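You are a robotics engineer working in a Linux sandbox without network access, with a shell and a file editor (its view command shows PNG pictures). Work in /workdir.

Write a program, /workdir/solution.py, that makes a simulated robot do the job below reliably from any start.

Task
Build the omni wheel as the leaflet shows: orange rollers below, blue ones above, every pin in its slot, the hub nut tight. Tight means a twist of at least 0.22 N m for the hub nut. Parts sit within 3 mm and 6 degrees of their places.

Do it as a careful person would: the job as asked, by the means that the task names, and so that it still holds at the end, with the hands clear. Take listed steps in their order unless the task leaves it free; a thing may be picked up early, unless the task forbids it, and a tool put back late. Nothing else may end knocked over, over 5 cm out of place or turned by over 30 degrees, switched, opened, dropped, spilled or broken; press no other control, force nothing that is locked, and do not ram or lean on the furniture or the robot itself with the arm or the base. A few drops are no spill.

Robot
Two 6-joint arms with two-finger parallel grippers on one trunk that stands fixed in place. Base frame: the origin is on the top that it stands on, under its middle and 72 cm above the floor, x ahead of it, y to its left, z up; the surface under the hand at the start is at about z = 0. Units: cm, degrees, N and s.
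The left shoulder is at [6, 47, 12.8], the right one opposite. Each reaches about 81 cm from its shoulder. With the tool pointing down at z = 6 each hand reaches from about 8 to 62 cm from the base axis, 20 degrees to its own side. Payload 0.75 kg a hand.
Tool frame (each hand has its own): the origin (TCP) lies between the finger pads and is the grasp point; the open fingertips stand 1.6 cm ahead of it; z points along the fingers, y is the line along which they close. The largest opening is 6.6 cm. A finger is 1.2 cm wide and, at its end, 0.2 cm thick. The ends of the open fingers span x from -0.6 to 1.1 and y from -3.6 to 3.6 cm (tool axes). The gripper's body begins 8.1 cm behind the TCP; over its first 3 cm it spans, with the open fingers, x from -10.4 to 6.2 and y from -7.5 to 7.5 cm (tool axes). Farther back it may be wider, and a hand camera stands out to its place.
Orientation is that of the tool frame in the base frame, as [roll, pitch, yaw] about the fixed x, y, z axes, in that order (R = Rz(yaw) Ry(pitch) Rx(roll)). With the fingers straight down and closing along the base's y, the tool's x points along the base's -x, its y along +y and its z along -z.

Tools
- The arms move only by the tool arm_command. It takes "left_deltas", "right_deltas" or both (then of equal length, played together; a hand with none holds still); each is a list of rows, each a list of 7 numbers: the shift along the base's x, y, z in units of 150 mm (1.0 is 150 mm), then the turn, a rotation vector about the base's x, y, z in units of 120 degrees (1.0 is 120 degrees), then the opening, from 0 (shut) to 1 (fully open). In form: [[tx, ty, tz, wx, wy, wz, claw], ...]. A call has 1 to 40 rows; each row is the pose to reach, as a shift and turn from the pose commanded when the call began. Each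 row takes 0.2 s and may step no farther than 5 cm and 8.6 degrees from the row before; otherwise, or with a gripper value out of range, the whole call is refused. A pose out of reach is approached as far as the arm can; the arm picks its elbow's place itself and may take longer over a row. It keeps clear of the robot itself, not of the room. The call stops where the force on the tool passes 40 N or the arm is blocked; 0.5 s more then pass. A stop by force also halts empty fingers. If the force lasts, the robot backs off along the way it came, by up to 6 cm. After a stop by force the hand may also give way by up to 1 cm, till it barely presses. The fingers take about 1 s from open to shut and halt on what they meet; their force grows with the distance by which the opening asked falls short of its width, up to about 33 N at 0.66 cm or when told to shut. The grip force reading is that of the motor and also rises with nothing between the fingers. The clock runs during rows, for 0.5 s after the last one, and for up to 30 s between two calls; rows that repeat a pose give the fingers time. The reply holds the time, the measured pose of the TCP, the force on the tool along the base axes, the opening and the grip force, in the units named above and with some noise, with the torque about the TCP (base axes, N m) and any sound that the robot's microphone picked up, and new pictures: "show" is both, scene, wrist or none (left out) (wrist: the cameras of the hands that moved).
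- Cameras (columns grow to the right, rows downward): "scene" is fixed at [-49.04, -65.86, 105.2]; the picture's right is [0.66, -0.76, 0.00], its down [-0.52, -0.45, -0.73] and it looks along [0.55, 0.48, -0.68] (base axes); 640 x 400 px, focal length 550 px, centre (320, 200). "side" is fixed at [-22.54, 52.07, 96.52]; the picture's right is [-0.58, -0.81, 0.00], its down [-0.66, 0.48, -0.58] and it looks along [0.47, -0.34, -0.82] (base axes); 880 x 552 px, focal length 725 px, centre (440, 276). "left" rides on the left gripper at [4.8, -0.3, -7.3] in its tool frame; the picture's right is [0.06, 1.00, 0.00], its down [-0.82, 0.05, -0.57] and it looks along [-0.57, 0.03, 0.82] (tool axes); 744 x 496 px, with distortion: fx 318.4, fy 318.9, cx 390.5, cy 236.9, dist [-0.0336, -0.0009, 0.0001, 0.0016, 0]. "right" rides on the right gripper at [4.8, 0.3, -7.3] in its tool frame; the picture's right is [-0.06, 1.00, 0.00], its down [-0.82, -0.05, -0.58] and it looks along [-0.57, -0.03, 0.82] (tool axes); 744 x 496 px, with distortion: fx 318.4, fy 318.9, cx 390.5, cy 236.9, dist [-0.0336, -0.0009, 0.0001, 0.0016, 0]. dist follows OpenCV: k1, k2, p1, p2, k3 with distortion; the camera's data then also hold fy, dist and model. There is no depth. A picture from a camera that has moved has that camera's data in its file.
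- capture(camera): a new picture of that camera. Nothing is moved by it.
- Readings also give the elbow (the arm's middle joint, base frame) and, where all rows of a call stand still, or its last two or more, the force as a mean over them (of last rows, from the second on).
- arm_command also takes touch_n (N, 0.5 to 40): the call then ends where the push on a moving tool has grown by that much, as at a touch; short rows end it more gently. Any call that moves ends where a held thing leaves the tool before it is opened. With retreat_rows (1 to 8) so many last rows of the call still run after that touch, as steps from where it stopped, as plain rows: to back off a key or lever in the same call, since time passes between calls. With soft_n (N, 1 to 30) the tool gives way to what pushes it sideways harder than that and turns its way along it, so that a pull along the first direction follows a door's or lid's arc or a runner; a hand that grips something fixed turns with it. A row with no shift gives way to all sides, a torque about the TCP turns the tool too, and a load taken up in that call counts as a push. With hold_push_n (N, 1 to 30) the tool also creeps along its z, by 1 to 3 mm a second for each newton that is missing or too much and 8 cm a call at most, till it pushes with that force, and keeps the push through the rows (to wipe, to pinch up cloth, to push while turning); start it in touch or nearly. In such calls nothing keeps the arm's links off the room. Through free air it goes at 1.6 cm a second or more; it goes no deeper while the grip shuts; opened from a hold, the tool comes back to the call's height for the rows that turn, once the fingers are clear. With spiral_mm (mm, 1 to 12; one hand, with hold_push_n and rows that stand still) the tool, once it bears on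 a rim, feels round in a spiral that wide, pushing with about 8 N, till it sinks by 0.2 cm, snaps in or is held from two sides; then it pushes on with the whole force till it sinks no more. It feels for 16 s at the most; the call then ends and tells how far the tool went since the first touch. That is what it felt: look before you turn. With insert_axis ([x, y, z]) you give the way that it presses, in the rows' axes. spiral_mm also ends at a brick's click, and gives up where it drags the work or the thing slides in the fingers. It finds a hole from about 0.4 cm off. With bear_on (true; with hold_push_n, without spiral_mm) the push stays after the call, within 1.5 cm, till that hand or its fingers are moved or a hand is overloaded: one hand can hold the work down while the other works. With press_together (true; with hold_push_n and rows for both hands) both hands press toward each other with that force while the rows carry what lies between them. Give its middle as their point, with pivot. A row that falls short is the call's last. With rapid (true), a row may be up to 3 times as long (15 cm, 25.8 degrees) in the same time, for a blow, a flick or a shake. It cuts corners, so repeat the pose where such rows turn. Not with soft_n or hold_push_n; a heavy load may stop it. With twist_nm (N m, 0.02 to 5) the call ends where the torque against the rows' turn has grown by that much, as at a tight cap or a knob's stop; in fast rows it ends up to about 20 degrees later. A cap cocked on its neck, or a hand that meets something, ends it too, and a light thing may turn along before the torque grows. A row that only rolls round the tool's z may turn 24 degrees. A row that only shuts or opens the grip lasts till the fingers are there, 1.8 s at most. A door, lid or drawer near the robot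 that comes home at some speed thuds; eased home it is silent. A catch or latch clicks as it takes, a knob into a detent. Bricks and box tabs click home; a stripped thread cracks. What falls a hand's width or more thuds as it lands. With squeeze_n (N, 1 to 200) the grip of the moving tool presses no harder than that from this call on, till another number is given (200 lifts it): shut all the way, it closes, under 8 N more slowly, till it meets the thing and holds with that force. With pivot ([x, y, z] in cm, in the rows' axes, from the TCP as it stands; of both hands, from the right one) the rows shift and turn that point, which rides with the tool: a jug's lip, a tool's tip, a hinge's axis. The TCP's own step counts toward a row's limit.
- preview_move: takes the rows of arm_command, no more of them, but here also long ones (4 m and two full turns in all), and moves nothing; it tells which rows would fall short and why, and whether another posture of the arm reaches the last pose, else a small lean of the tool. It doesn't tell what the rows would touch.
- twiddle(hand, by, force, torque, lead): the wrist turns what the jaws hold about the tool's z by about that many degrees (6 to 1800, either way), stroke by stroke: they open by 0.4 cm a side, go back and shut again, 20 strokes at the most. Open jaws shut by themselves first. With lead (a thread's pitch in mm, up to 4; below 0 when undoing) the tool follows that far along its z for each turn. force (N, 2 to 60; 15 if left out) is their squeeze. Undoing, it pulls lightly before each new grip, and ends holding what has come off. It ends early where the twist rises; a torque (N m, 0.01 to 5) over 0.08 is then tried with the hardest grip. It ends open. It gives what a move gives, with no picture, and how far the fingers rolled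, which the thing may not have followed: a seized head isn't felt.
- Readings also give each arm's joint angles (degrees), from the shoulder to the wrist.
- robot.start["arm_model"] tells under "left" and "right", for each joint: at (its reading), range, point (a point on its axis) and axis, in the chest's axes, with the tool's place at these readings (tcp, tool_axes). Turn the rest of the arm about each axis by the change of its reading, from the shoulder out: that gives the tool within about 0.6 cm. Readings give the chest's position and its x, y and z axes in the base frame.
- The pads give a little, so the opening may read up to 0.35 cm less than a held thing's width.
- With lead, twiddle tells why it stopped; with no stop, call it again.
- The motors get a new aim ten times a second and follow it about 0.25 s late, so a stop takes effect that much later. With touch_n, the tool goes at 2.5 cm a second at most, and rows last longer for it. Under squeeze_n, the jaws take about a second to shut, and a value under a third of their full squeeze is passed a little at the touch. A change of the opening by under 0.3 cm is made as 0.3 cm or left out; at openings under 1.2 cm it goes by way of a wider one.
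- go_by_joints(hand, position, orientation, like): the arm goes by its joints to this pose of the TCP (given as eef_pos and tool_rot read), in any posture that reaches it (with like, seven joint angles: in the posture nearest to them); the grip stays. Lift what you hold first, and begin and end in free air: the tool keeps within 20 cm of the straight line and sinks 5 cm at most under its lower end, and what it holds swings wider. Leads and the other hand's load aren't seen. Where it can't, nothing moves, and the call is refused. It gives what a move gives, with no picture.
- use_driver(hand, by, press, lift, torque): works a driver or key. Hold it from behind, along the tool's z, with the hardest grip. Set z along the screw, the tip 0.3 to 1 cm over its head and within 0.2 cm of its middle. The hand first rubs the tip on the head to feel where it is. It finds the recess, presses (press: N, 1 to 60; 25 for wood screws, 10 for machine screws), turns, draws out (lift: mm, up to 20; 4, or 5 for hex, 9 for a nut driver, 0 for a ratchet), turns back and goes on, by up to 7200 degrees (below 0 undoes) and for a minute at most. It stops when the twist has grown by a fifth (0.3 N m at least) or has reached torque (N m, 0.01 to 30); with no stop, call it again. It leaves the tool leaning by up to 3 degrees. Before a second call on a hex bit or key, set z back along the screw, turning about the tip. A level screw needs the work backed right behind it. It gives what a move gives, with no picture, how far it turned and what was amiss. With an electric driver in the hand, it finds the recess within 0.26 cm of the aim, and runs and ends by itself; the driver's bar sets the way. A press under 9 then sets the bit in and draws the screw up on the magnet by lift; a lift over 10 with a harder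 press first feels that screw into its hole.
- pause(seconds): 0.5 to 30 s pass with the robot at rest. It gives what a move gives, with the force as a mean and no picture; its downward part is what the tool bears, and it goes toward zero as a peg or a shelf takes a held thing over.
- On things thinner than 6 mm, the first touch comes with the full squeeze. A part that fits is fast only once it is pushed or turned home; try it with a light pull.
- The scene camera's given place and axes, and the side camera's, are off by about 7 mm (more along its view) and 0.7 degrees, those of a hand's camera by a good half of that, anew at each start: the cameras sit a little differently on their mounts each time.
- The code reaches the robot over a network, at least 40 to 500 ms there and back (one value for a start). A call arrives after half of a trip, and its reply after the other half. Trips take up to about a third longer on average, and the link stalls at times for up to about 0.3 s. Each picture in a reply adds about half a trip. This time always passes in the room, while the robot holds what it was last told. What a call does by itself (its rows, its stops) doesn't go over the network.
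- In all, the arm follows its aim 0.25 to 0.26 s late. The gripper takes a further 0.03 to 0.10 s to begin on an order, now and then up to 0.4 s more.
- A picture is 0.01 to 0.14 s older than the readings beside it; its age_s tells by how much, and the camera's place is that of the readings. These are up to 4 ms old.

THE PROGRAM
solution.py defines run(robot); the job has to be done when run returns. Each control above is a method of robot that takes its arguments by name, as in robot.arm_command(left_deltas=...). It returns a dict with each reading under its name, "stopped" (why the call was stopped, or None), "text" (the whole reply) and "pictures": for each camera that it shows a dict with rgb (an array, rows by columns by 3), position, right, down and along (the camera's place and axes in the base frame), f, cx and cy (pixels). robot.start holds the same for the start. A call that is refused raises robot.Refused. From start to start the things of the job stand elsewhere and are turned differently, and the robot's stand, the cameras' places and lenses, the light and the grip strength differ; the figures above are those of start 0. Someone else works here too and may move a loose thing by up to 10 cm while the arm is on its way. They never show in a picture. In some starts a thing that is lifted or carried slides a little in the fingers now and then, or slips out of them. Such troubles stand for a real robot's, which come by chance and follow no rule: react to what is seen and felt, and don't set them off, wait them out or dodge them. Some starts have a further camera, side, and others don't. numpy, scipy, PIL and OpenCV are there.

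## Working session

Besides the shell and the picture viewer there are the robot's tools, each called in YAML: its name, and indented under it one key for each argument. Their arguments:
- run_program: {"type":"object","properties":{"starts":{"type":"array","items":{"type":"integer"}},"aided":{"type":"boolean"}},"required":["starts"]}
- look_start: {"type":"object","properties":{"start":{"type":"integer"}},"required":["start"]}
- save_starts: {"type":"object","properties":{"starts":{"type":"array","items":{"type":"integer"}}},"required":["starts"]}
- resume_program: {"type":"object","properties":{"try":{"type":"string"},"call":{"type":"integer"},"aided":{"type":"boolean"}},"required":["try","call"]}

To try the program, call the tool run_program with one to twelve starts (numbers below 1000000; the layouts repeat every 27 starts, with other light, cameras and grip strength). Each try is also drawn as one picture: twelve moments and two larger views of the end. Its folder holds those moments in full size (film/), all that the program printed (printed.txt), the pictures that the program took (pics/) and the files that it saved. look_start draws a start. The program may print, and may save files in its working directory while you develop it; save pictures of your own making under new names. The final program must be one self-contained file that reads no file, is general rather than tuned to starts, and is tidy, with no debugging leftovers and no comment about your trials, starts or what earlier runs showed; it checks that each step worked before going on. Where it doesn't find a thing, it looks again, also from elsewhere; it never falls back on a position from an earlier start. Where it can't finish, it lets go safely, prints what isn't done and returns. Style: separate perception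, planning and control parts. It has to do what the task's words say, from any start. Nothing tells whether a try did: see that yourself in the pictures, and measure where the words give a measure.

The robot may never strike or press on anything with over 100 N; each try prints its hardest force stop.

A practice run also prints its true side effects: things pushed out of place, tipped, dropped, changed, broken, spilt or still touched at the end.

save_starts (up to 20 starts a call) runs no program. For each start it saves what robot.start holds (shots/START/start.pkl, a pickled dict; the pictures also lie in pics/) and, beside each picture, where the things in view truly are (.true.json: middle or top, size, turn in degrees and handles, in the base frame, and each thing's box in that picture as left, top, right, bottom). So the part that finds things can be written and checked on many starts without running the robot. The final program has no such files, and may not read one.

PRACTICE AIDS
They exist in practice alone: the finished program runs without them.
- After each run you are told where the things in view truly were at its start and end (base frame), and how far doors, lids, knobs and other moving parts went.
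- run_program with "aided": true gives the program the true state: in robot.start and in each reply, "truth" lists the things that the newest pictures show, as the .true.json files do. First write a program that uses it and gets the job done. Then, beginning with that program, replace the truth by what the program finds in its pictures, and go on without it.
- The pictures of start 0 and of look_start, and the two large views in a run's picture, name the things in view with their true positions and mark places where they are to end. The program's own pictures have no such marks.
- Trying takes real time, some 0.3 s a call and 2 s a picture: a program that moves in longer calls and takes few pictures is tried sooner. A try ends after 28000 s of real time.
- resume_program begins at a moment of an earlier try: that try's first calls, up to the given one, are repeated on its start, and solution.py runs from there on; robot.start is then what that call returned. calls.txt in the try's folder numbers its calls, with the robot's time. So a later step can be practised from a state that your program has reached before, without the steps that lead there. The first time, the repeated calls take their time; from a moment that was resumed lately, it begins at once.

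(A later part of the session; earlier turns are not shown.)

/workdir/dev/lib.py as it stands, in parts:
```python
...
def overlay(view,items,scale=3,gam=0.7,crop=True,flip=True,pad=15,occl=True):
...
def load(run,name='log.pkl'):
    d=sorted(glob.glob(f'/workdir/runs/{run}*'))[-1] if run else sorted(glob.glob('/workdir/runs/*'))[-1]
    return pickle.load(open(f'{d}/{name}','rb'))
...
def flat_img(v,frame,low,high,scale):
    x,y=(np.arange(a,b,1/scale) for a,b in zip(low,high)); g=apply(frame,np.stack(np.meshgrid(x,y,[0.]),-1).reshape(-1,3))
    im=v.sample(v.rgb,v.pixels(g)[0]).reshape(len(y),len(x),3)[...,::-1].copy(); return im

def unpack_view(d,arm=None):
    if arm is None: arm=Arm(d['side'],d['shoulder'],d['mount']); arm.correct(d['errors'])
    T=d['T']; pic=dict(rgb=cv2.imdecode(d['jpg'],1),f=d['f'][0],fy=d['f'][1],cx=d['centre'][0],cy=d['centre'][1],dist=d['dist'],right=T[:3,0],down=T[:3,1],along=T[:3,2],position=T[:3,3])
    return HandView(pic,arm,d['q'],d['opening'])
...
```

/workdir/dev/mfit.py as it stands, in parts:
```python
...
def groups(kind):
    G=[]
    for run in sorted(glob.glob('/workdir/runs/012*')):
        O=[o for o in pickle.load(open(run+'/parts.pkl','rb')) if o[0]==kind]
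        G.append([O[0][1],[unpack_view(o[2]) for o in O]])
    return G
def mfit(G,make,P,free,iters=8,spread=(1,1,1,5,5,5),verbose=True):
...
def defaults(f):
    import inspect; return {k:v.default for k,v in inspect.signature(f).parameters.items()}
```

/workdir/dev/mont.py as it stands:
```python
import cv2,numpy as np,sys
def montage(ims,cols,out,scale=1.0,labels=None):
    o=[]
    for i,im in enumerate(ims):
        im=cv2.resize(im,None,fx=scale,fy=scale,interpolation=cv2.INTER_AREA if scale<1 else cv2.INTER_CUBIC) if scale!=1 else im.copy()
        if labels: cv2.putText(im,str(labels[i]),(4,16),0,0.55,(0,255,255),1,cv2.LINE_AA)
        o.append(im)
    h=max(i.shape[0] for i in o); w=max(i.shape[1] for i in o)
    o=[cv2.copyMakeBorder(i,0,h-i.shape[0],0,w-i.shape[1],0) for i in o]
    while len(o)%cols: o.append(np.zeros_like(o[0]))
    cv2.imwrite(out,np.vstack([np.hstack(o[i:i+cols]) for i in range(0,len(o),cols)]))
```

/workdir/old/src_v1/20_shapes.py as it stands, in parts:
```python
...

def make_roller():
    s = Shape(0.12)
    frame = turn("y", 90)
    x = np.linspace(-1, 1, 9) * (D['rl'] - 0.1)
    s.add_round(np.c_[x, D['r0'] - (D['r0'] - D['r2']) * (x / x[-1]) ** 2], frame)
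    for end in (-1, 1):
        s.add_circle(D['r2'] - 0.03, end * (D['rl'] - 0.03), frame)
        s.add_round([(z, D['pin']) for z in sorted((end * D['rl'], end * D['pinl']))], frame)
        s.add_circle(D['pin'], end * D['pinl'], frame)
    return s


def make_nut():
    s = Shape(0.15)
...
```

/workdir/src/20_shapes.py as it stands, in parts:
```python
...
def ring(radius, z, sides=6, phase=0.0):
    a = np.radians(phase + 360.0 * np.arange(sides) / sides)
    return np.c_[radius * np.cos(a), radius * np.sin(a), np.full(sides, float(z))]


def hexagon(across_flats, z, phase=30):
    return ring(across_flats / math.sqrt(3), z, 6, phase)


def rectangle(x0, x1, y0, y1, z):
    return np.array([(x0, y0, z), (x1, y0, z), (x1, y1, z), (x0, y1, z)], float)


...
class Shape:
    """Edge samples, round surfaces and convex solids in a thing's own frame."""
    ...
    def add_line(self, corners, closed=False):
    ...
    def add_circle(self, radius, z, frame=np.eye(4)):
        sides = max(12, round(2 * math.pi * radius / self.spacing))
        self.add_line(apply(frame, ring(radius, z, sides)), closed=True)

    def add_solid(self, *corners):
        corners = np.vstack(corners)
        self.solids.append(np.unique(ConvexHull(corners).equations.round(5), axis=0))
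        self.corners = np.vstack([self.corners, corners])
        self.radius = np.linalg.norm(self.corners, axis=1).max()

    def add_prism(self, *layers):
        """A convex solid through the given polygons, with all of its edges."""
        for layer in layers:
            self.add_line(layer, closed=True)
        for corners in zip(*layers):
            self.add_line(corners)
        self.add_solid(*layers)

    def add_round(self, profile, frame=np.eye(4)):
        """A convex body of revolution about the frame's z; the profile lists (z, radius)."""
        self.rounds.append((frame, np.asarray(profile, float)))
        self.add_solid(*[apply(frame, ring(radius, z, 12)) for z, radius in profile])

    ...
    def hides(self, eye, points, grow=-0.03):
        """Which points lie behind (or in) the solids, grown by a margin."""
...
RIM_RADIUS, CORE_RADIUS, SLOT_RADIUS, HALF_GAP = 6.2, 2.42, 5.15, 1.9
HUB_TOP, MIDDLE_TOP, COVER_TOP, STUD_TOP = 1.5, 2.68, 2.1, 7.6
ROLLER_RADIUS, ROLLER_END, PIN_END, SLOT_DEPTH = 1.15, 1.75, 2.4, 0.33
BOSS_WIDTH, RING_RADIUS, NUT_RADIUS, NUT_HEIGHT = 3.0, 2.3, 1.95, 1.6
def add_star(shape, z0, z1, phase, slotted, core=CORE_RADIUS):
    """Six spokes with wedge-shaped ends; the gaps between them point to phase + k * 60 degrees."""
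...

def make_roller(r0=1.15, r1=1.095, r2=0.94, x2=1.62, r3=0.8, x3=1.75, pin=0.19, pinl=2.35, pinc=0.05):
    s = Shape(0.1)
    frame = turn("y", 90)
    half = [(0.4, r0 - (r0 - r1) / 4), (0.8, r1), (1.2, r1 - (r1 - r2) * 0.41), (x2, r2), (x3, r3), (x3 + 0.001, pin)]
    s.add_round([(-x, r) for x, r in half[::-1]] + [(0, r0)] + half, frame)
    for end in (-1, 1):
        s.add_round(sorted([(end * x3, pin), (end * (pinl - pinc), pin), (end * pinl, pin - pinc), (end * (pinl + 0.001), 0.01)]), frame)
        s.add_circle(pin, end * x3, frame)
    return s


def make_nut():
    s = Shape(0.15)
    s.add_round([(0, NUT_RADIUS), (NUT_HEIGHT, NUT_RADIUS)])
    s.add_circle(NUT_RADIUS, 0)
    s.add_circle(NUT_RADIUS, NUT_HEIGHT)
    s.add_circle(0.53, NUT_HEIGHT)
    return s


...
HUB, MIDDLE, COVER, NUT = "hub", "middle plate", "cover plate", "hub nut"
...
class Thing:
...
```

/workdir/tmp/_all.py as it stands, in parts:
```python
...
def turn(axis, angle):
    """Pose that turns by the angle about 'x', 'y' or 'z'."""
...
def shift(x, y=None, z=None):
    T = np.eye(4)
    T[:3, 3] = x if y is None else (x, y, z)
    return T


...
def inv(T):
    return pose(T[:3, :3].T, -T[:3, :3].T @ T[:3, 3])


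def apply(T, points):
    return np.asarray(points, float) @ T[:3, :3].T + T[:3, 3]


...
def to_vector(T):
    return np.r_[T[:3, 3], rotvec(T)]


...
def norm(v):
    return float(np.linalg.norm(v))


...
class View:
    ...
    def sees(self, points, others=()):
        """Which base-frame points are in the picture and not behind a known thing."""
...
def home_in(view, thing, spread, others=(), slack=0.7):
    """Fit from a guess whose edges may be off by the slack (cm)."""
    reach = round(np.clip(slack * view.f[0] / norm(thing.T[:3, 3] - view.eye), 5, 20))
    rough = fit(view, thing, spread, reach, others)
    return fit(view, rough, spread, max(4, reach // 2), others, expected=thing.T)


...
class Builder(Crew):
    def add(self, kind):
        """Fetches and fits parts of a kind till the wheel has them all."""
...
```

```bash
cd /workdir && python3 - <<'E'
import re
s=open('src/20_shapes.py').read()
a=s.index('def make_roller'); b=s.index('def make_nut')
s=s[:a]+'''def make_roller():
    s = Shape(0.1)
    frame = turn("y", 90)
    half = [(0.4, 1.195), (0.8, 1.159), (1.2, 1.085), (1.677, 0.978), (1.79, 0.85), (ROLLER_END, PIN_RADIUS)]
    s.add_round([(-x, r) for x, r in half[::-1]] + [(0, ROLLER_RADIUS)] + half, frame)
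    pin = [(ROLLER_END, PIN_RADIUS), (PIN_END - 0.05, PIN_RADIUS), (PIN_END - 0.001, PIN_RADIUS - 0.05), (PIN_END, 0.01)]
    for end in (-1, 1):
        s.add_round(sorted((end * x, r) for x, r in pin), frame)
        s.add_circle(PIN_RADIUS, end * ROLLER_END, frame)
    return s


'''+s[b:]
s=s.replace('ROLLER_RADIUS, ROLLER_END, PIN_END, SLOT_DEPTH = 1.15, 1.75, 2.4, 0.33','ROLLER_RADIUS, ROLLER_END, PIN_RADIUS, PIN_END, SLOT_DEPTH = 1.205, 1.791, 0.17, 2.37, 0.33')
open('src/20_shapes.py','w').write(s)
E
cat > dev/t25.py <<'E'
from lib import *
for run in ('011_start0','011_start12'):
    L=load(run); ims=[]; labs=[]
    for i,f in enumerate(L['fits']):
        if f['tag']!='load': continue
        v=unpack_view(f['view'])
        old=Thing(f['kind'],f['prior'])
        new=home_in(v,old,(0.3,0.3,0.3,0.1,6,3),slack=0.4)
        print(run,i,'old',to_vector(inv(f['prior'])@f['T']),round(f['support'],2),'new',to_vector(inv(f['prior'])@new.T),round(new.support,2),new.count)
        if len(ims)<6: ims.append(overlay(v,[new],3)); labs.append(str(i))
montage(ims,3,'/workdir/tmp/a.png',1.0,labs)
E
python3 dev/t25.py; cat runs/011_start12/printed.txt | head -60
```

```text
011_start0 2 old [-0.05 -0.01  0.02  0.01  6.17 -0.57] 0.66 new [ 0.06 -0.01 -0.3  -0.    1.18 -0.72] 0.84 121
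011_start0 4 old [-0.02 -0.    0.06  0.    2.35 -0.06] 0.66 new [ 0.15  0.01 -0.29  0.   -4.62 -0.12] 0.84 121
011_start0 6 old [-0.01  0.    0.03 -0.    0.27  0.1 ] 0.69 new [ 0.18  0.01 -0.34  0.   -7.36  0.04] 0.86 122
011_start0 8 old [-0.01  0.    0.04 -0.   -0.14  0.05] 0.66 new [ 0.18  0.01 -0.35  0.01 -9.01  0.09] 0.84 122
011_start0 10 old [ 0.01 -0.   -0.02 -0.   -0.96 -0.12] 0.66 new [ 0.19  0.   -0.38  0.01 -9.5  -0.21] 0.85 120
011_start0 12 old [-0.02  0.    0.1  -0.    3.45  0.02] 0.59 new [ 0.18  0.01 -0.37  0.   -8.08  0.07] 0.82 121
011_start0 14 old [ 0.02  0.   -0.07 -0.   -2.49  0.24] 0.64 new [  0.23   0.01  -0.44   0.   -11.12   0.35] 0.8 124
011_start0 16 old [ 0.01 -0.   -0.03 -0.   -0.88  0.  ] 0.64 new [ 0.2   0.01 -0.39 -0.   -9.14  0.21] 0.82 121
011_start0 19 old [-0.01  0.03  0.01  0.    4.28 -0.68] 0.62 new [ 0.09  0.02 -0.21  0.    1.99  0.33] 0.78 111
011_start0 21 old [-0.02  0.01  0.07  0.01  4.    0.3 ] 0.65 new [ 0.11 -0.   -0.19 -0.   -1.67  1.05] 0.78 110
011_start0 23 old [-0.15  0.11  0.12 -0.01  8.27  0.34] 0.59 new [-0.02  0.09 -0.19 -0.    2.61 -0.02] 0.86 114
011_start12 1 old [-0.07  0.12  0.16  0.01  9.71  0.22] 0.59 new [ 0.01  0.13 -0.02  0.   11.26 -0.17] 0.74 116
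011_start12 3 old [-0.01  0.01  0.   -0.   -1.18 -0.11] 0.57 new [ 0.09  0.01 -0.13 -0.    2.08 -0.2 ] 0.8 116
011_start12 5 old [-0.06 -0.01  0.21 -0.    1.55  0.82] 0.62 new [ 0.11  0.   -0.11 -0.   -3.3   1.29] 0.74 116
011_start12 7 old [-0.02 -0.    0.04 -0.    1.44  0.01] 0.64 new [ 0.17  0.01 -0.3   0.   -4.96  0.56] 0.79 116
011_start12 9 old [-0.   -0.    0.02 -0.   -1.92  0.04] 0.61 new [ 0.21  0.01 -0.34 -0.   -9.79  0.44] 0.78 122
011_start12 11 old [ 0.02  0.   -0.04  0.   -1.15  0.06] 0.61 new [ 0.2   0.01 -0.38 -0.   -8.28  0.27] 0.84 121
011_start12 13 old [-0.02  0.    0.05 -0.    0.98 -0.02] 0.6 new [ 0.17  0.01 -0.33 -0.   -7.43  0.51] 0.76 120
011_start12 15 old [ 0.02 -0.   -0.03 -0.   -1.23 -0.01] 0.61 new [ 0.2   0.   -0.38 -0.   -8.43  0.4 ] 0.78 121
011_start12 17 old [ 0.    0.   -0.01 -0.   -0.29  0.02] 0.61 new [ 0.18  0.01 -0.36  0.   -7.74  0.37] 0.79 122
011_start12 19 old [-0.08  0.06 -0.02 -0.    7.35 -0.52] 0.68 new [ 0.06  0.06 -0.38 -0.   -0.24 -0.45] 0.8 122
011_start12 21 old [-0.01 -0.    0.02 -0.    0.34 -0.24] 0.69 new [ 0.18  0.   -0.3  -0.   -4.51 -0.12] 0.83 116
011_start12 23 old [ 0.01  0.01  0.02 -0.   -1.28  0.46] 0.63 new [ 0.19  0.01 -0.31  0.   -7.58  0.4 ] 0.84 120
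011_start12 25 old [-0.01 -0.    0.02 -0.    0.16  0.07] 0.68 new [ 0.18 -0.   -0.34  0.   -6.45  0.02] 0.84 120
011_start12 27 old [-0.    0.    0.01  0.   -0.41  0.05] 0.65 new [ 0.19  0.   -0.35 -0.   -7.55  0.1 ] 0.83 122
011_start12 29 old [ 0.   -0.    0.    0.   -0.25  0.11] 0.67 new [ 0.19 -0.   -0.36 -0.   -7.24 -0.02] 0.82 122
011_start12 31 old [-0.    0.    0.01 -0.    0.27  0.  ] 0.63 new [ 0.19  0.   -0.36 -0.   -7.1   0.09] 0.84 121
011_start12 33 old [ 0.01 -0.   -0.02  0.   -0.7  -0.01] 0.65 new [ 0.19 -0.01 -0.37 -0.   -7.67 -0.06] 0.81 122
011_start12 35 old [-0.    0.    0.03  0.   -0.41 -0.03] 0.65 new [ 0.18  0.   -0.34 -0.   -7.88  0.13] 0.8 123
011_start12 37 old [ 0.03 -0.01 -0.06 -0.   -2.03  0.09] 0.66 new [ 0.18 -0.01 -0.37  0.01 -7.68 -0.13] 0.77 122
011_start12 39 old [ 0.07  0.08 -0.34  0.   -1.03 -0.37] 0.63 new [ 0.18  0.09 -0.52  0.   -0.3   0.04] 0.75 121
011_start12 41 old [ 0.01  0.01 -0.01  0.   -0.39  0.36] 0.6 new [ 0.11  0.02 -0.19 -0.    0.59  0.83] 0.82 121
011_start12 43 old [ 0.02 -0.   -0.11 -0.01 -9.3   0.31] 0.56 new [ 0.11 -0.01 -0.19  0.01  1.9  -0.06] 0.72 122
011_start12 45 old [-0.06  0.    0.1   0.    1.68  0.05] 0.49 new [ 0.08 -0.   -0.12  0.02  9.71 -1.02] 0.71 122
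011_start12 47 old [-0.06 -0.01  0.17 -0.01 -2.74 -0.12] 0.63 new [ 0.14 -0.01 -0.13  0.    6.03 -0.21] 0.79 123
011_start12 49 old [ 0.04  0.   -0.08  0.   -0.02 -0.92] 0.62 new [ 0.19  0.   -0.34  0.01  8.77 -0.74] 0.82 123
011_start12 51 old [-0.05 -0.    0.16  0.    1.3  -0.23] 0.68 new [ 0.15 -0.01 -0.22 -0.    1.56 -1.2 ] 0.78 119
011_start12 53 old [ 0.07  0.   -0.11 -0.   -3.23  0.11] 0.63 new [ 0.22  0.   -0.4  -0.01  3.22 -0.77] 0.77 119
011_start12 55 old [ 0.   -0.   -0.   -0.   -0.11 -0.15] 0.63 new [ 0.13  0.01 -0.31 -0.01  6.42 -0.58] 0.74 119
011_start12 57 old [-0.09 -0.11  0.21  0.    6.82 -0.92] 0.65 new [ 0.01 -0.11  0.    0.01  7.72 -1.19] 0.82 113
011_start12 59 old [-0.02  0.03  0.04  0.    0.27  0.96] 0.58 new [ 0.09  0.04 -0.14  0.    1.56  1.46] 0.79 112
011_start12 61 old [-0.05 -0.02  0.16 -0.   -0.04 -0.17] 0.61 new [ 0.11  0.   -0.15  0.01 -7.23 -0.17] 0.7 119
011_start12 63 old [ 0.    0.   -0.02 -0.    0.27 -0.3 ] 0.61 new [ 0.16  0.03 -0.3  -0.   -6.83  0.55] 0.76 121
[1 3]   go right 1 True [ 26.2  -46.89  21.82] miss [ 0.2   0.11 -0.18] None
[2 5]   go left 1 True [17.8  25.4  32.25] miss [ 0.19 -0.18 -0.18] None
[4 7]   go left 1 True [26.24 22.6  33.3 ] miss [ 0.05  0.16 -0.05] None
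[6 9]   go left 1 True [33.23 23.72 35.1 ] miss [-0.2   0.15 -0.  ] None
[8 12]   go left 1 True [25.92 46.92 21.94] miss [-0.08 -0.08 -0.06] None
[9 14]   go right 1 True [ 17.24 -25.96  32.49] miss [-0.38 -0.37  0.07] None
[11 16]   go right 1 True [ 25.98 -22.1   33.6 ] miss [-0.21  0.34  0.25] None
[13 18]   go right 1 True [ 33.52 -23.69  35.14] miss [ 0.09 -0.13  0.03] None
[15 42]   go right 1 True [29.28 -6.45 16.79] miss [ 0.17  0.12 -0.24] None
[17 47]   go right 1 True [ 38.12 -15.59  17.85] miss [ 0.06  0.01 -0.09] None
[19 50]   go right 1 True [32.85 -3.05 18.06] miss [ 0.06 -0.06  0.11] None
[21 56]   go right 1 True [ 33.64 -12.36  16.37] miss [-0.14  0.12 -0.19] None
[23 60]   go right 1 True [ 25.82 -46.92  22.16] miss [-0.18  0.08  0.16] None
[24 65]   go left 1 True [29.21 -5.44 17.15] miss [0.03 0.04 0.11] None
[26 71]   go left 1 True [39.29  2.43 17.6 ] miss [ 0.04  0.15 -0.33] None
[28 74]   go left 1 True [28.55 -4.54 19.74] miss [-0.21 -0.07  0.41] None
[30 80]   go left 1 True [34.55 -0.21 16.17] miss [-0.04  0.02 -0.38] None
[31 80] calibration [('l', 'm', 1.2), ('l', 'm', 1.0), ('l', 'h', 0.7), ('r', 'h', 2.6), ('r', 'c', 0.8), ('r', 'h', 1.2), ('r', 'h', 0.4), ('r', 'h', 0.4), ('r', 'h', 0.4), ('r', 'h', 0.5), ('r', 'h', 0.7), ('l', 'c', 0.7), ('l', 'h', 0.6), ('l', 'h', 1.2), ('l', 'h', 0.7), ('l', 'h', 1.2)]
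[31 80] scene {'hub': 1, 'mid': 1, 'cov': 1, 'ora': 6, 'blu': 6, 'rac': 4, 'lea': 1}
[31 80] CARRY orange roller [12.47 21.1   1.26] left lean 0.0 cost 2.6 seat [38.35  1.24  1.44]
[33 115]   go left 1 True [12.4  20.8   6.87] miss [ 0.13 -0.03  0.08] None
[34 115]    #0 refit orange sup 0.60 n 155 moved [ 0.07  0.    0.05 -0.03  8.57 -0.51]
[36 120]   at grip [-0.14  0.17 -0.05 -0.08  0.08 -0.02] tilt 8.52
[37 121]   gripped 2.18 22.1 [-0.16  0.14 -0.05 -0.02 -0.03  0.13]
[39 129]   go left 2 True [38.62  1.84  5.  ] miss [ 0.01  0.01 -0.04] None
[40 129]    #1 load orange sup 0.59 n 130 moved [-0.07  0.12  0.16  0.01  9.71  0.22]
[40 129]    #2 wheel hub sup 0.76 n 327 moved [ 0.    0.01 -0.07  0.03  0.13 -0.05]
[43 134]    #3 load orange sup 0.57 n 132 moved [-0.01  0.01  0.   -0.   -1.18 -0.11]
[43 134]    #4 wheel hub sup 0.74 n 334 moved [-0.01  0.02 -0.04  0.16 -0.    0.07]
[43 134]   hover error [ 0.02 -0.09  1.85  0.    1.06  0.07] tilt 13.81
[45 137]    #5 load orange sup 0.62 n 135 moved [-0.06 -0.01  0.21 -0.    1.55  0.82]
[45 137]    #6 wheel hub sup 0.74 n 319 moved [ 0.03 -0.07 -0.02  0.03 -0.01 -0.31]
[45 137]   down error [ 0.11  0.04  1.25  0.   -1.47  1.02]
[48 141]    #7 load orange sup 0.64 n 136 moved [-0.02 -0.    0.04 -0.    1.44  0.01]
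[48 141]    #8 wheel hub sup 0.75 n 317 moved [-0.01  0.05 -0.01  0.08  0.11 -0.06]
[48 141]   hover error [ 0.08 -0.01  1.48  0.   -1.52  0.03] tilt 11.26
[50 143]    #9 load orange sup 0.61 n 139 moved [-0.   -0.    0.02 -0.   -1.92  0.04]
[50 143]    #10 wheel hub sup 0.74 n 317 moved [ 0.07 -0.08  0.02 -0.04  0.04  0.37]
[50 143]   down error [ 0.09  0.01  1.12  0.    2.23 -0.29]
[53 147]    #11 load orange sup 0.61 n 142 moved [ 0.02  0.   -0.04  0.   -1.15  0.06]
[53 147]    #12 wheel hub sup 0.74 n 317 moved [ 0.03  0.    0.02 -0.06 -0.06  0.  ]
[53 147]   hover error [ 0.   -0.08  1.59  0.    1.2   0.19] tilt 10.68
[55 150]    #13 load orange sup 0.60 n 140 moved [-0.02  0.    0.05 -0.    0.98 -0.02]
[55 150]    #14 wheel hub sup 0.74 n 308 moved [ 0.01 -0.03 -0.01  0.04 -0.05  0.13]
[55 150]   down error [ 0.1   0.02  1.17  0.   -0.57 -0.19]
[59 156]    #15 load orange sup 0.61 n 142 moved [ 0.02 -0.   -0.03 -0.   -1.23 -0.01]
[59 156]    #16 wheel hub sup 0.73 n 312 moved [ 0.06 -0.02  0.03  0.    0.01  0.03]
[59 156]   hover error [ 0.01 -0.13  1.38  0.    1.11  0.15] tilt 10.65
[59 156] SETBACK the roller doesn't go into its slots
[60 156]    #17 load orange sup 0.61 n 142 moved [ 0.    0.   -0.01 -0.   -0.29  0.02]
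[61 161]   go left 2 True [23.2  -6.64  5.36] miss [ 0.2  -0.13 -0.01] None
[64 168] CARRY orange roller [23.12 -6.02  1.79] right lean 0.0 cost 2.92 seat [37.97 -7.81  1.34]
[65 175]   go left 1 True [26.18 46.94 22.1 ] miss [ 0.18 -0.06  0.1 ] None
[66 178]   go right 1 True [23.15 -5.83  7.38] miss [ 0.01 -0.17  0.07] None
[67 178]    #18 refit orange sup 0.75 n 155 moved [  0.56   0.02   0.02   0.64  -0.19 179.28]
[70 186]   at grip [-0.05  0.07  0.06  0.03  0.01 -0.11] tilt 0.03
[71 187]   gripped 2.18 22.6 [-0.03  0.04  0.07  0.03  0.04 -0.08]
[73 192]   go right 2 True [37.53 -7.64  4.73] miss [-0.03  0.15 -0.14] None
[74 192]    #19 load orange sup 0.68 n 128 moved [-0.08  0.06 -0.02 -0.    7.35 -0.52]
[74 192]    #20 wheel hub sup 0.80 n 383 moved [-0.18 -0.1   0.03 -0.47 -0.22  2.19]
```

```bash
cd /workdir && cat > dev/t26.py <<'E'
from mfit import *
kind={'hub':HUB,'mid':MIDDLE,'cov':COVER,'nut':NUT}[sys.argv[1]]
G=groups(kind); ims=[]; labs=[]
for gi,(T,V) in enumerate(G):
    for vi,v in enumerate(V):
        th=home_in(v,Thing(kind,T),(.5,.5,.3,2,2,4),slack=0.5)
        print(gi,vi,to_vector(inv(T)@th.T),round(th.support,2),th.count)
        if (gi,vi) in eval(sys.argv[2]):
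            ims.append(overlay(v,[th],2,pad=8)); labs.append(f'{gi},{vi}')
            im=overlay(v,[th],2,pad=8)
montage(ims,2,'/workdir/tmp/a.png',1.0,labs)
E
python3 dev/t26.py hub "[(0,0),(0,3),(1,1),(1,5)]"
```

```text
0 0 [-0.    0.03  0.01  0.06  0.07  0.07] 0.74 685
0 1 [-0.06  0.02  0.02  0.03  0.22 -0.04] 0.84 561
0 2 [-0.03  0.06 -0.01  0.01  0.02 -0.07] 0.76 709
0 3 [-0.05  0.03 -0.   -0.02  0.29  0.07] 0.86 573
0 4 [ 0.   -0.01  0.   -0.06  0.16 -0.05] 0.82 586
0 5 [-0.03  0.04  0.04  0.01  0.12  0.05] 0.75 517
0 6 [ 0.01  0.01 -0.   -0.09  0.13 -0.08] 0.75 612
0 7 [ 0.05  0.01  0.01 -0.18  0.07 -0.12] 0.75 508
1 0 [ 0.    0.05  0.01 -0.02  0.07 -0.  ] 0.66 623
1 1 [ 0.03  0.02  0.02 -0.02  0.12  0.12] 0.8 573
1 2 [ 0.07  0.03  0.02 -0.16  0.07 -0.06] 0.68 701
1 3 [0.02 0.04 0.04 0.03 0.03 0.04] 0.7 670
1 4 [ 0.04  0.01  0.04 -0.1   0.05 -0.02] 0.75 605
1 5 [ 0.09  0.05  0.05 -0.13 -0.01  0.01] 0.72 519
1 6 [ 0.03  0.01  0.02 -0.13  0.31  0.02] 0.72 625
1 7 [ 0.03  0.02  0.02 -0.15  0.06 -0.08] 0.76 570
```

View /workdir/tmp/a.png

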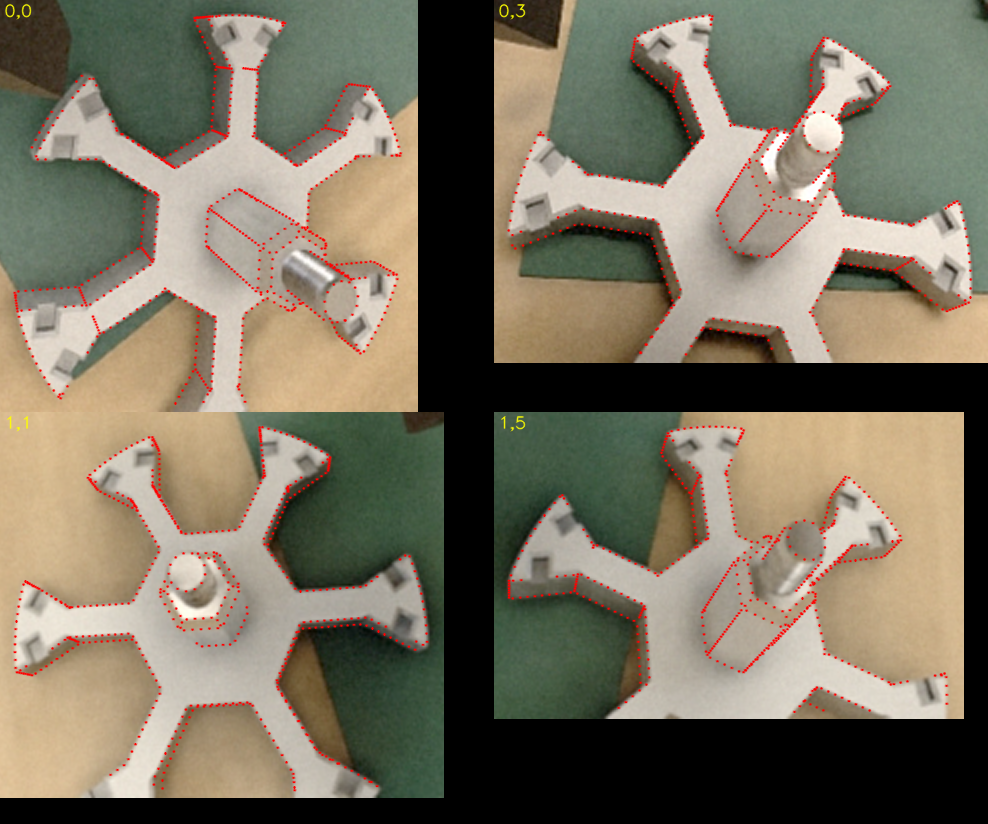

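```bash
cd /workdir && cat > dev/t27.py <<'E'
from mfit import *
G=groups(HUB); S=100
items=[]
for gi,(T,V) in enumerate(G):
    for vi,v in enumerate(V):
        th=home_in(v,Thing(HUB,T),(.5,.5,.3,2,2,4),slack=0.5)
        for k in range(6):
            for m in (1,-1):
                F=th.T@turn('z',60*k)@np.diag([1,m,1,1])@shift(0,0,1.5)
                c=apply(F,[(5.15,2.2,0.0)])
                if not v.sees(apply(F,rectangle(4,6.3,1.3,3.2,0.01))).all() or th.shape.hides(apply(np.linalg.inv(th.T),v.eye),apply(np.linalg.inv(th.T)@F,rectangle(4.5,5.8,1.8,2.8,0.05))).any(): continue
                e=apply(np.linalg.inv(F),v.eye)-(5.15,2.2,0)
                items.append((norm(e),e,flat_img(v,F,(3.9,1.2),(6.4,3.4),S)))
items.sort(key=lambda it:it[0])
ims=[];labs=[]
for d,e,im in items[:20]:
    im=cv2.normalize(im,None,0,255,cv2.NORM_MINMAX)
    for x in (4.8,5.15,5.5): cv2.line(im,(int((x-3.9)*S),0),(int((x-3.9)*S),25),(0,0,255),1)
    for y in (1.9,2.5,2.6): cv2.line(im,(0,int((y-1.2)*S)),(25,int((y-1.2)*S)),(0,0,255),1)
    ims.append(im); labs.append('%.0f %.0f %.0f'%tuple(e))
montage(ims,5,'/workdir/tmp/a.png',1.0,labs)
E
python3 dev/t27.py
```

```text
(no output)
```

View /workdir/tmp/a.png

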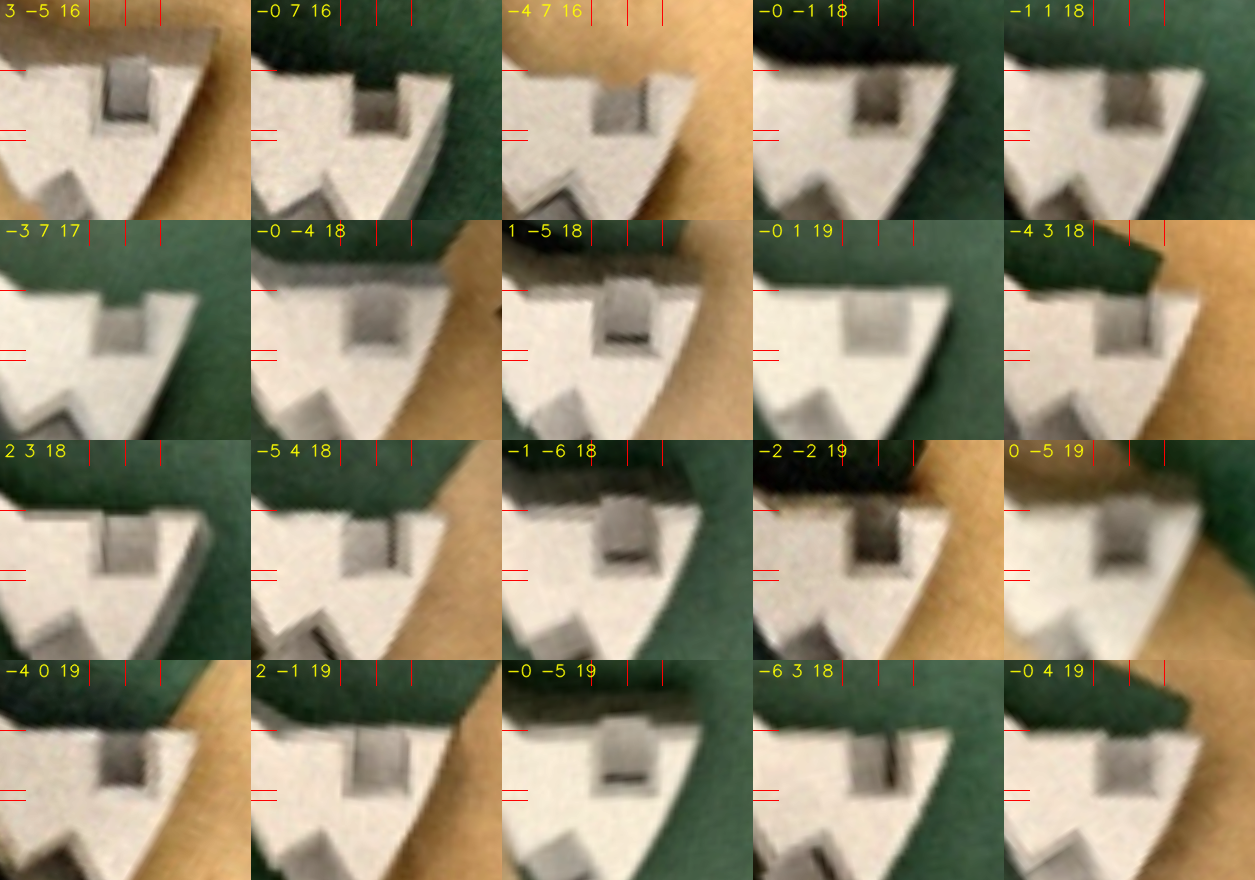

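```bash
cd /workdir && python3 dev/t26.py mid "[(0,0),(0,3),(1,1),(1,5)]"; cp tmp/a.png tmp/b.png;  python3 dev/t26.py cov "[(0,0),(0,3),(1,1),(1,5)]"
```

```text
0 0 [-0.15 -0.02  0.08 -0.18 -0.28 -0.05] 0.68 997
0 1 [-0.18 -0.01  0.    0.09  0.16 -0.05] 0.76 1171
0 2 [-0.17 -0.01 -0.04  0.05 -0.11  0.05] 0.75 1093
0 3 [-0.16 -0.02  0.05 -0.59 -0.06  0.16] 0.65 909
0 4 [-0.18 -0.05  0.01  0.24 -0.2  -0.14] 0.71 894
0 5 [-0.14 -0.01  0.06 -0.51 -0.12 -0.09] 0.7 845
0 6 [-0.13 -0.03  0.01  0.45 -0.04 -0.02] 0.7 922
0 7 [-0.14  0.02 -0.01  0.02  0.09  0.07] 0.73 1000
1 0 [ 0.05 -0.13  0.01 -0.15  0.03 -0.01] 0.79 1147
1 1 [-0.03 -0.06  0.03 -0.44  0.24 -0.  ] 0.69 915
1 2 [ 0.07 -0.14  0.03 -0.02 -0.13  0.06] 0.8 1162
1 3 [ 0.02 -0.14  0.02  0.18 -0.27  0.12] 0.74 963
1 4 [ 0.02 -0.05 -0.03  0.14  0.23  0.06] 0.73 1102
1 5 [ 0.01 -0.13 -0.01 -0.05 -0.27  0.02] 0.78 1021
1 6 [ 0.06 -0.13  0.02  0.31  0.05  0.01] 0.71 1171
1 7 [ 0.06 -0.14  0.09  0.14 -0.36  0.03] 0.71 1035
0 0 [-0.    0.08  0.04 -0.19  0.05  0.04] 0.79 529
0 1 [ 0.01  0.12  0.02  0.26 -0.15  0.18] 0.8 551
0 2 [0.01 0.09 0.04 0.14 0.11 0.06] 0.81 538
0 3 [ 0.04  0.12  0.03  0.26 -0.2   0.14] 0.81 575
0 4 [0.02 0.12 0.06 0.06 0.09 0.06] 0.79 609
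0 5 [ 0.01  0.13 -0.    0.57 -0.53  0.1 ] 0.78 502
0 6 [ 0.05  0.09  0.04  0.04 -0.01  0.11] 0.82 436
0 7 [ 0.02  0.08  0.06  0.26 -0.28  0.1 ] 0.83 535
1 0 [ 0.1   0.18  0.14 -0.17  0.2  -0.16] 0.79 623
1 1 [ 0.09  0.16  0.13 -0.28  0.13 -0.08] 0.76 605
1 2 [ 0.09  0.16  0.12 -0.02 -0.02 -0.35] 0.82 572
1 3 [ 0.1   0.16  0.13 -0.33  0.06 -0.24] 0.78 617
1 4 [ 0.11  0.18  0.1   0.27  0.27 -0.15] 0.77 717
1 5 [ 0.11  0.15  0.11  0.22  0.24 -0.15] 0.83 550
1 6 [ 0.11  0.15  0.14 -0.08 -0.   -0.21] 0.74 641
1 7 [ 0.09  0.15  0.12  0.07 -0.03 -0.27] 0.77 583
```

View /workdir/tmp/b.png

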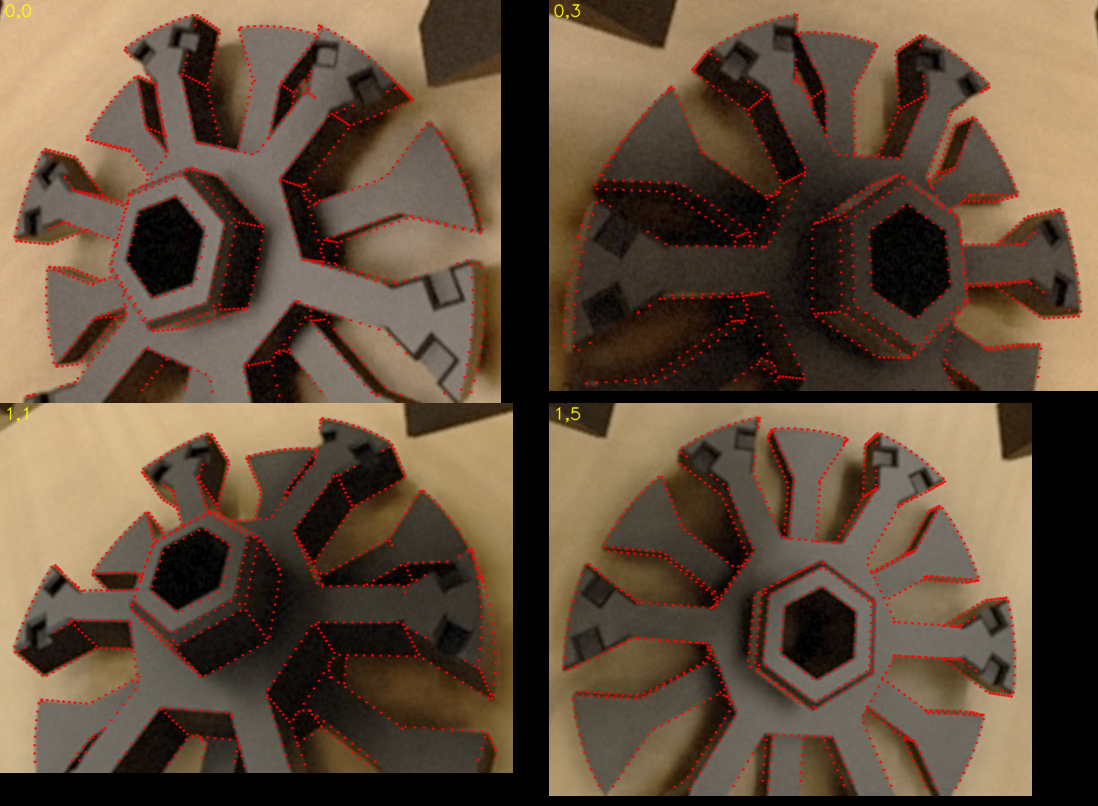

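View /workdir/tmp/a.png

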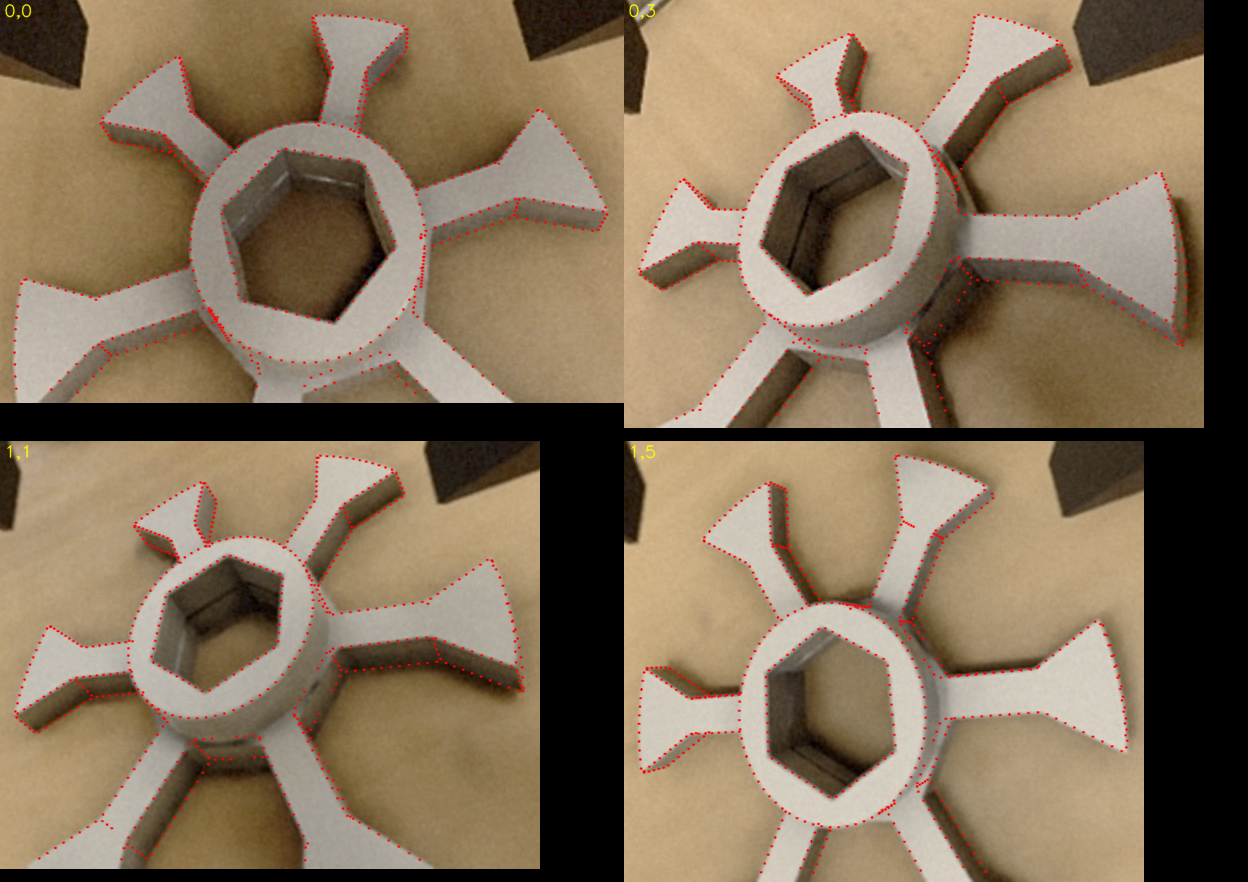

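```bash
cd /workdir && cat > dev/t28.py <<'E'
from mfit import *
def mk_cover(top=1.0,core=2.42,rr=2.3,ct=2.1,bore=3.08,z0=0.0):
    s = Shape(face=top)
    add_star(s, z0, top, 30, False, core)
    s.add_round([(top, rr), (ct, rr)])
    s.add_circle(rr, ct)
    s.add_line(hexagon(bore, ct), closed=True)
    return s
def mk_middle(z0=0.05,z1=1.15,top=2.68,bw=3.0,b1=4.1,b2=4.3,bt=2.67,bore=1.88):
    s = Shape(face=top)
    add_star(s, z0, z1, 0, False)
    add_star(s, z1, top, 30, True)
    s.add_solid(ring(CORE_RADIUS - 0.1, 0, 12), ring(CORE_RADIUS - 0.1, top, 12))
    s.add_prism(hexagon(bw, top), hexagon(bw, b1), hexagon(bt, b2))
    s.add_line(hexagon(bore, b2), closed=True)
    return s
def mk_hub(top=1.5,pw=1.8,p1=5.3,p2=5.6,pt=1.4,sr=0.5,st=7.6,sr2=0.42):
    s = Shape(face=top)
    add_star(s, 0, top, 0, True)
    s.add_prism(hexagon(pw, top), hexagon(pw, p1), hexagon(pt, p2))
    s.add_round([(p2, sr), (st - 0.1, sr)])
    s.add_circle(sr2, st)
    return s
for kind,mk,free in ((COVER,mk_cover,['top','core','rr','ct','bore']),(MIDDLE,mk_middle,['z1','top','bw','b1','b2','bt','bore']),(HUB,mk_hub,['top','pw','p1','p2','pt','sr','st','sr2'])):
    G=groups(kind)
    for g in G: g[0]=home_in(g[1][0],Thing(kind,g[0]),(.5,.5,.3,2,2,4)).T
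    P=defaults(mk)
    P,D=mfit(G,mk,P,free,12)
    print([g[0][2,3].round(2) for g in G])
E
time python3 dev/t28.py;  python3 dev/t26.py nut "[(0,0),(0,3),(0,5),(0,6),(1,0),(1,1)]" | head -10
```

```text
3 0.829 {'top': 0.973, 'core': 2.412, 'rr': 2.302, 'ct': 2.049, 'bore': 3.053}
7 0.831 {'top': 0.979, 'core': 2.411, 'rr': 2.301, 'ct': 2.055, 'bore': 3.054}
11 0.831 {'top': 0.979, 'core': 2.411, 'rr': 2.301, 'ct': 2.055, 'bore': 3.054}
[np.float64(0.07), np.float64(0.15)]
3 0.744 {'z1': 1.009, 'top': 2.568, 'bw': 2.978, 'b1': 4.017, 'b2': 4.311, 'bt': 2.692, 'bore': 1.829}
7 0.75 {'z1': 1.014, 'top': 2.565, 'bw': 2.994, 'b1': 4.05, 'b2': 4.3, 'bt': 2.676, 'bore': 1.832}
11 0.75 {'z1': 1.015, 'top': 2.566, 'bw': 2.995, 'b1': 4.055, 'b2': 4.3, 'bt': 2.676, 'bore': 1.832}
[np.float64(0.1), np.float64(0.12)]
3 0.751 {'top': 1.485, 'pw': 1.801, 'p1': 5.257, 'p2': 5.615, 'pt': 1.402, 'sr': 0.486, 'st': 7.565, 'sr2': 0.423}
7 0.757 {'top': 1.486, 'pw': 1.802, 'p1': 5.267, 'p2': 5.603, 'pt': 1.394, 'sr': 0.49, 'st': 7.576, 'sr2': 0.413}
11 0.757 {'top': 1.486, 'pw': 1.802, 'p1': 5.266, 'p2': 5.603, 'pt': 1.394, 'sr': 0.49, 'st': 7.577, 'sr2': 0.412}
[np.float64(0.3), np.float64(0.26)]
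0 0 [ 0.21  0.11 -0.06 -1.41 -2.09 -0.01] 0.73 167
0 1 [ 0.15  0.07 -0.06 -1.99 -0.24  0.  ] 0.77 167
0 2 [ 0.08  0.11 -0.11 -1.35  1.8  -0.  ] 0.78 165
0 3 [ 0.12  0.02 -0.07 -0.41  1.62 -0.  ] 0.72 154
0 4 [ 0.09  0.07 -0.08 -1.08  1.5   0.  ] 0.77 169
0 5 [ 0.09  0.06 -0.11  1.18  1.41 -0.  ] 0.74 165
0 6 [ 0.11  0.06 -0.09 -2.52  0.66 -0.  ] 0.73 166
0 7 [ 0.15  0.03 -0.11 -1.28 -1.27 -0.  ] 0.66 134
1 0 [ 0.05 -0.   -0.01  0.    0.01  0.  ] 0.0 166
1 1 [-0.04 -0.02 -0.    0.02 -0.01  0.  ] 0.0 139
real	0m13.927s
user	0m25.244s
sys	0m0.208s
```

View /workdir/tmp/a.png

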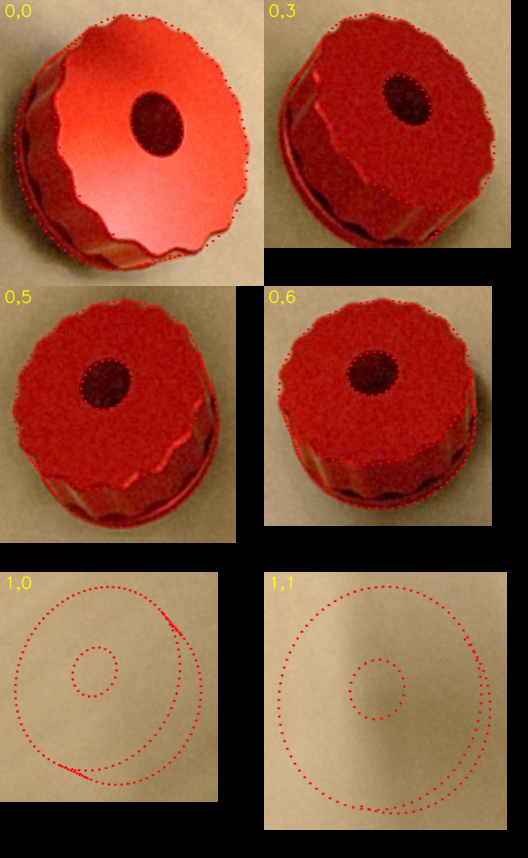

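```bash
cd /workdir && python3 - <<'E'
import json
d=json.load(open('shots/0/pics/000_side.true.json'))
L=d if isinstance(d,list) else d['things']
seen=set()
for t in L:
    if t['name'] in seen: continue
    seen.add(t['name']); print({k:v for k,v in t.items() if k!='box'})
E
cat > dev/t29.py <<'E'
from mfit import *
def mk_nut(r=1.95,h=1.6,rf=2.0,hf=0.2,hole=0.53):
    s = Shape(0.15)
    s.add_round([(0, rf), (hf, rf)])
    s.add_round([(hf, r), (h, r)])
    s.add_circle(rf, 0); s.add_circle(rf, hf)
    s.add_circle(r, h)
    s.add_circle(hole, h)
    return s
G=groups(NUT)[:1]
for g in G: g[0]=home_in(g[1][0],Thing(NUT,g[0]),(.5,.5,.3,.5,.5,.1)).T
P=defaults(mk_nut)
P,D=mfit(G,mk_nut,P,['r','h','rf','hf','hole'],12,spread=(1,1,1,.3,.3,.1)); print(G[0][0][2,3])
E
python3 dev/t29.py
```

```text
{'name': 'wheel hub', 'centre': [30.4, 8.0, 4.0], 'size': [11.8, 12.4, 7.6], 'yaw': -170.0, 'tilt': 0, 'foot_top_z': [0.2, 7.8]}
{'name': 'middle plate', 'centre': [40.2, 53.3, 2.2], 'size': [12.4, 12.4, 4.3], 'yaw': -69.0, 'tilt': 0, 'foot_top_z': [0.0, 4.3]}
{'name': 'cover plate', 'centre': [22.5, -36.1, 1.1], 'size': [12.4, 11.8, 2.1], 'yaw': -20.0, 'tilt': 0, 'foot_top_z': [0.0, 2.1]}
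{'name': 'roller', 'centre': [47.4, 4.0, 1.1], 'size': [4.8, 2.3, 2.3], 'yaw': 135.0, 'tilt': 0, 'foot_top_z': [0.0, 2.3]}
{'name': 'hub nut', 'centre': [12.4, -16.0, 0.8], 'size': [4.0, 4.0, 1.6], 'yaw': 50.0, 'tilt': 0, 'foot_top_z': [0.0, 1.6]}
3 0.668 {'r': 1.922, 'h': 1.559, 'rf': 1.972, 'hf': 0.047, 'hole': 0.527}
7 0.733 {'r': 1.919, 'h': 1.527, 'rf': 1.989, 'hf': 0.014, 'hole': 0.527}
11 0.729 {'r': 1.919, 'h': 1.52, 'rf': 1.992, 'hf': 0.004, 'hole': 0.527}
0.11331123317197776
```

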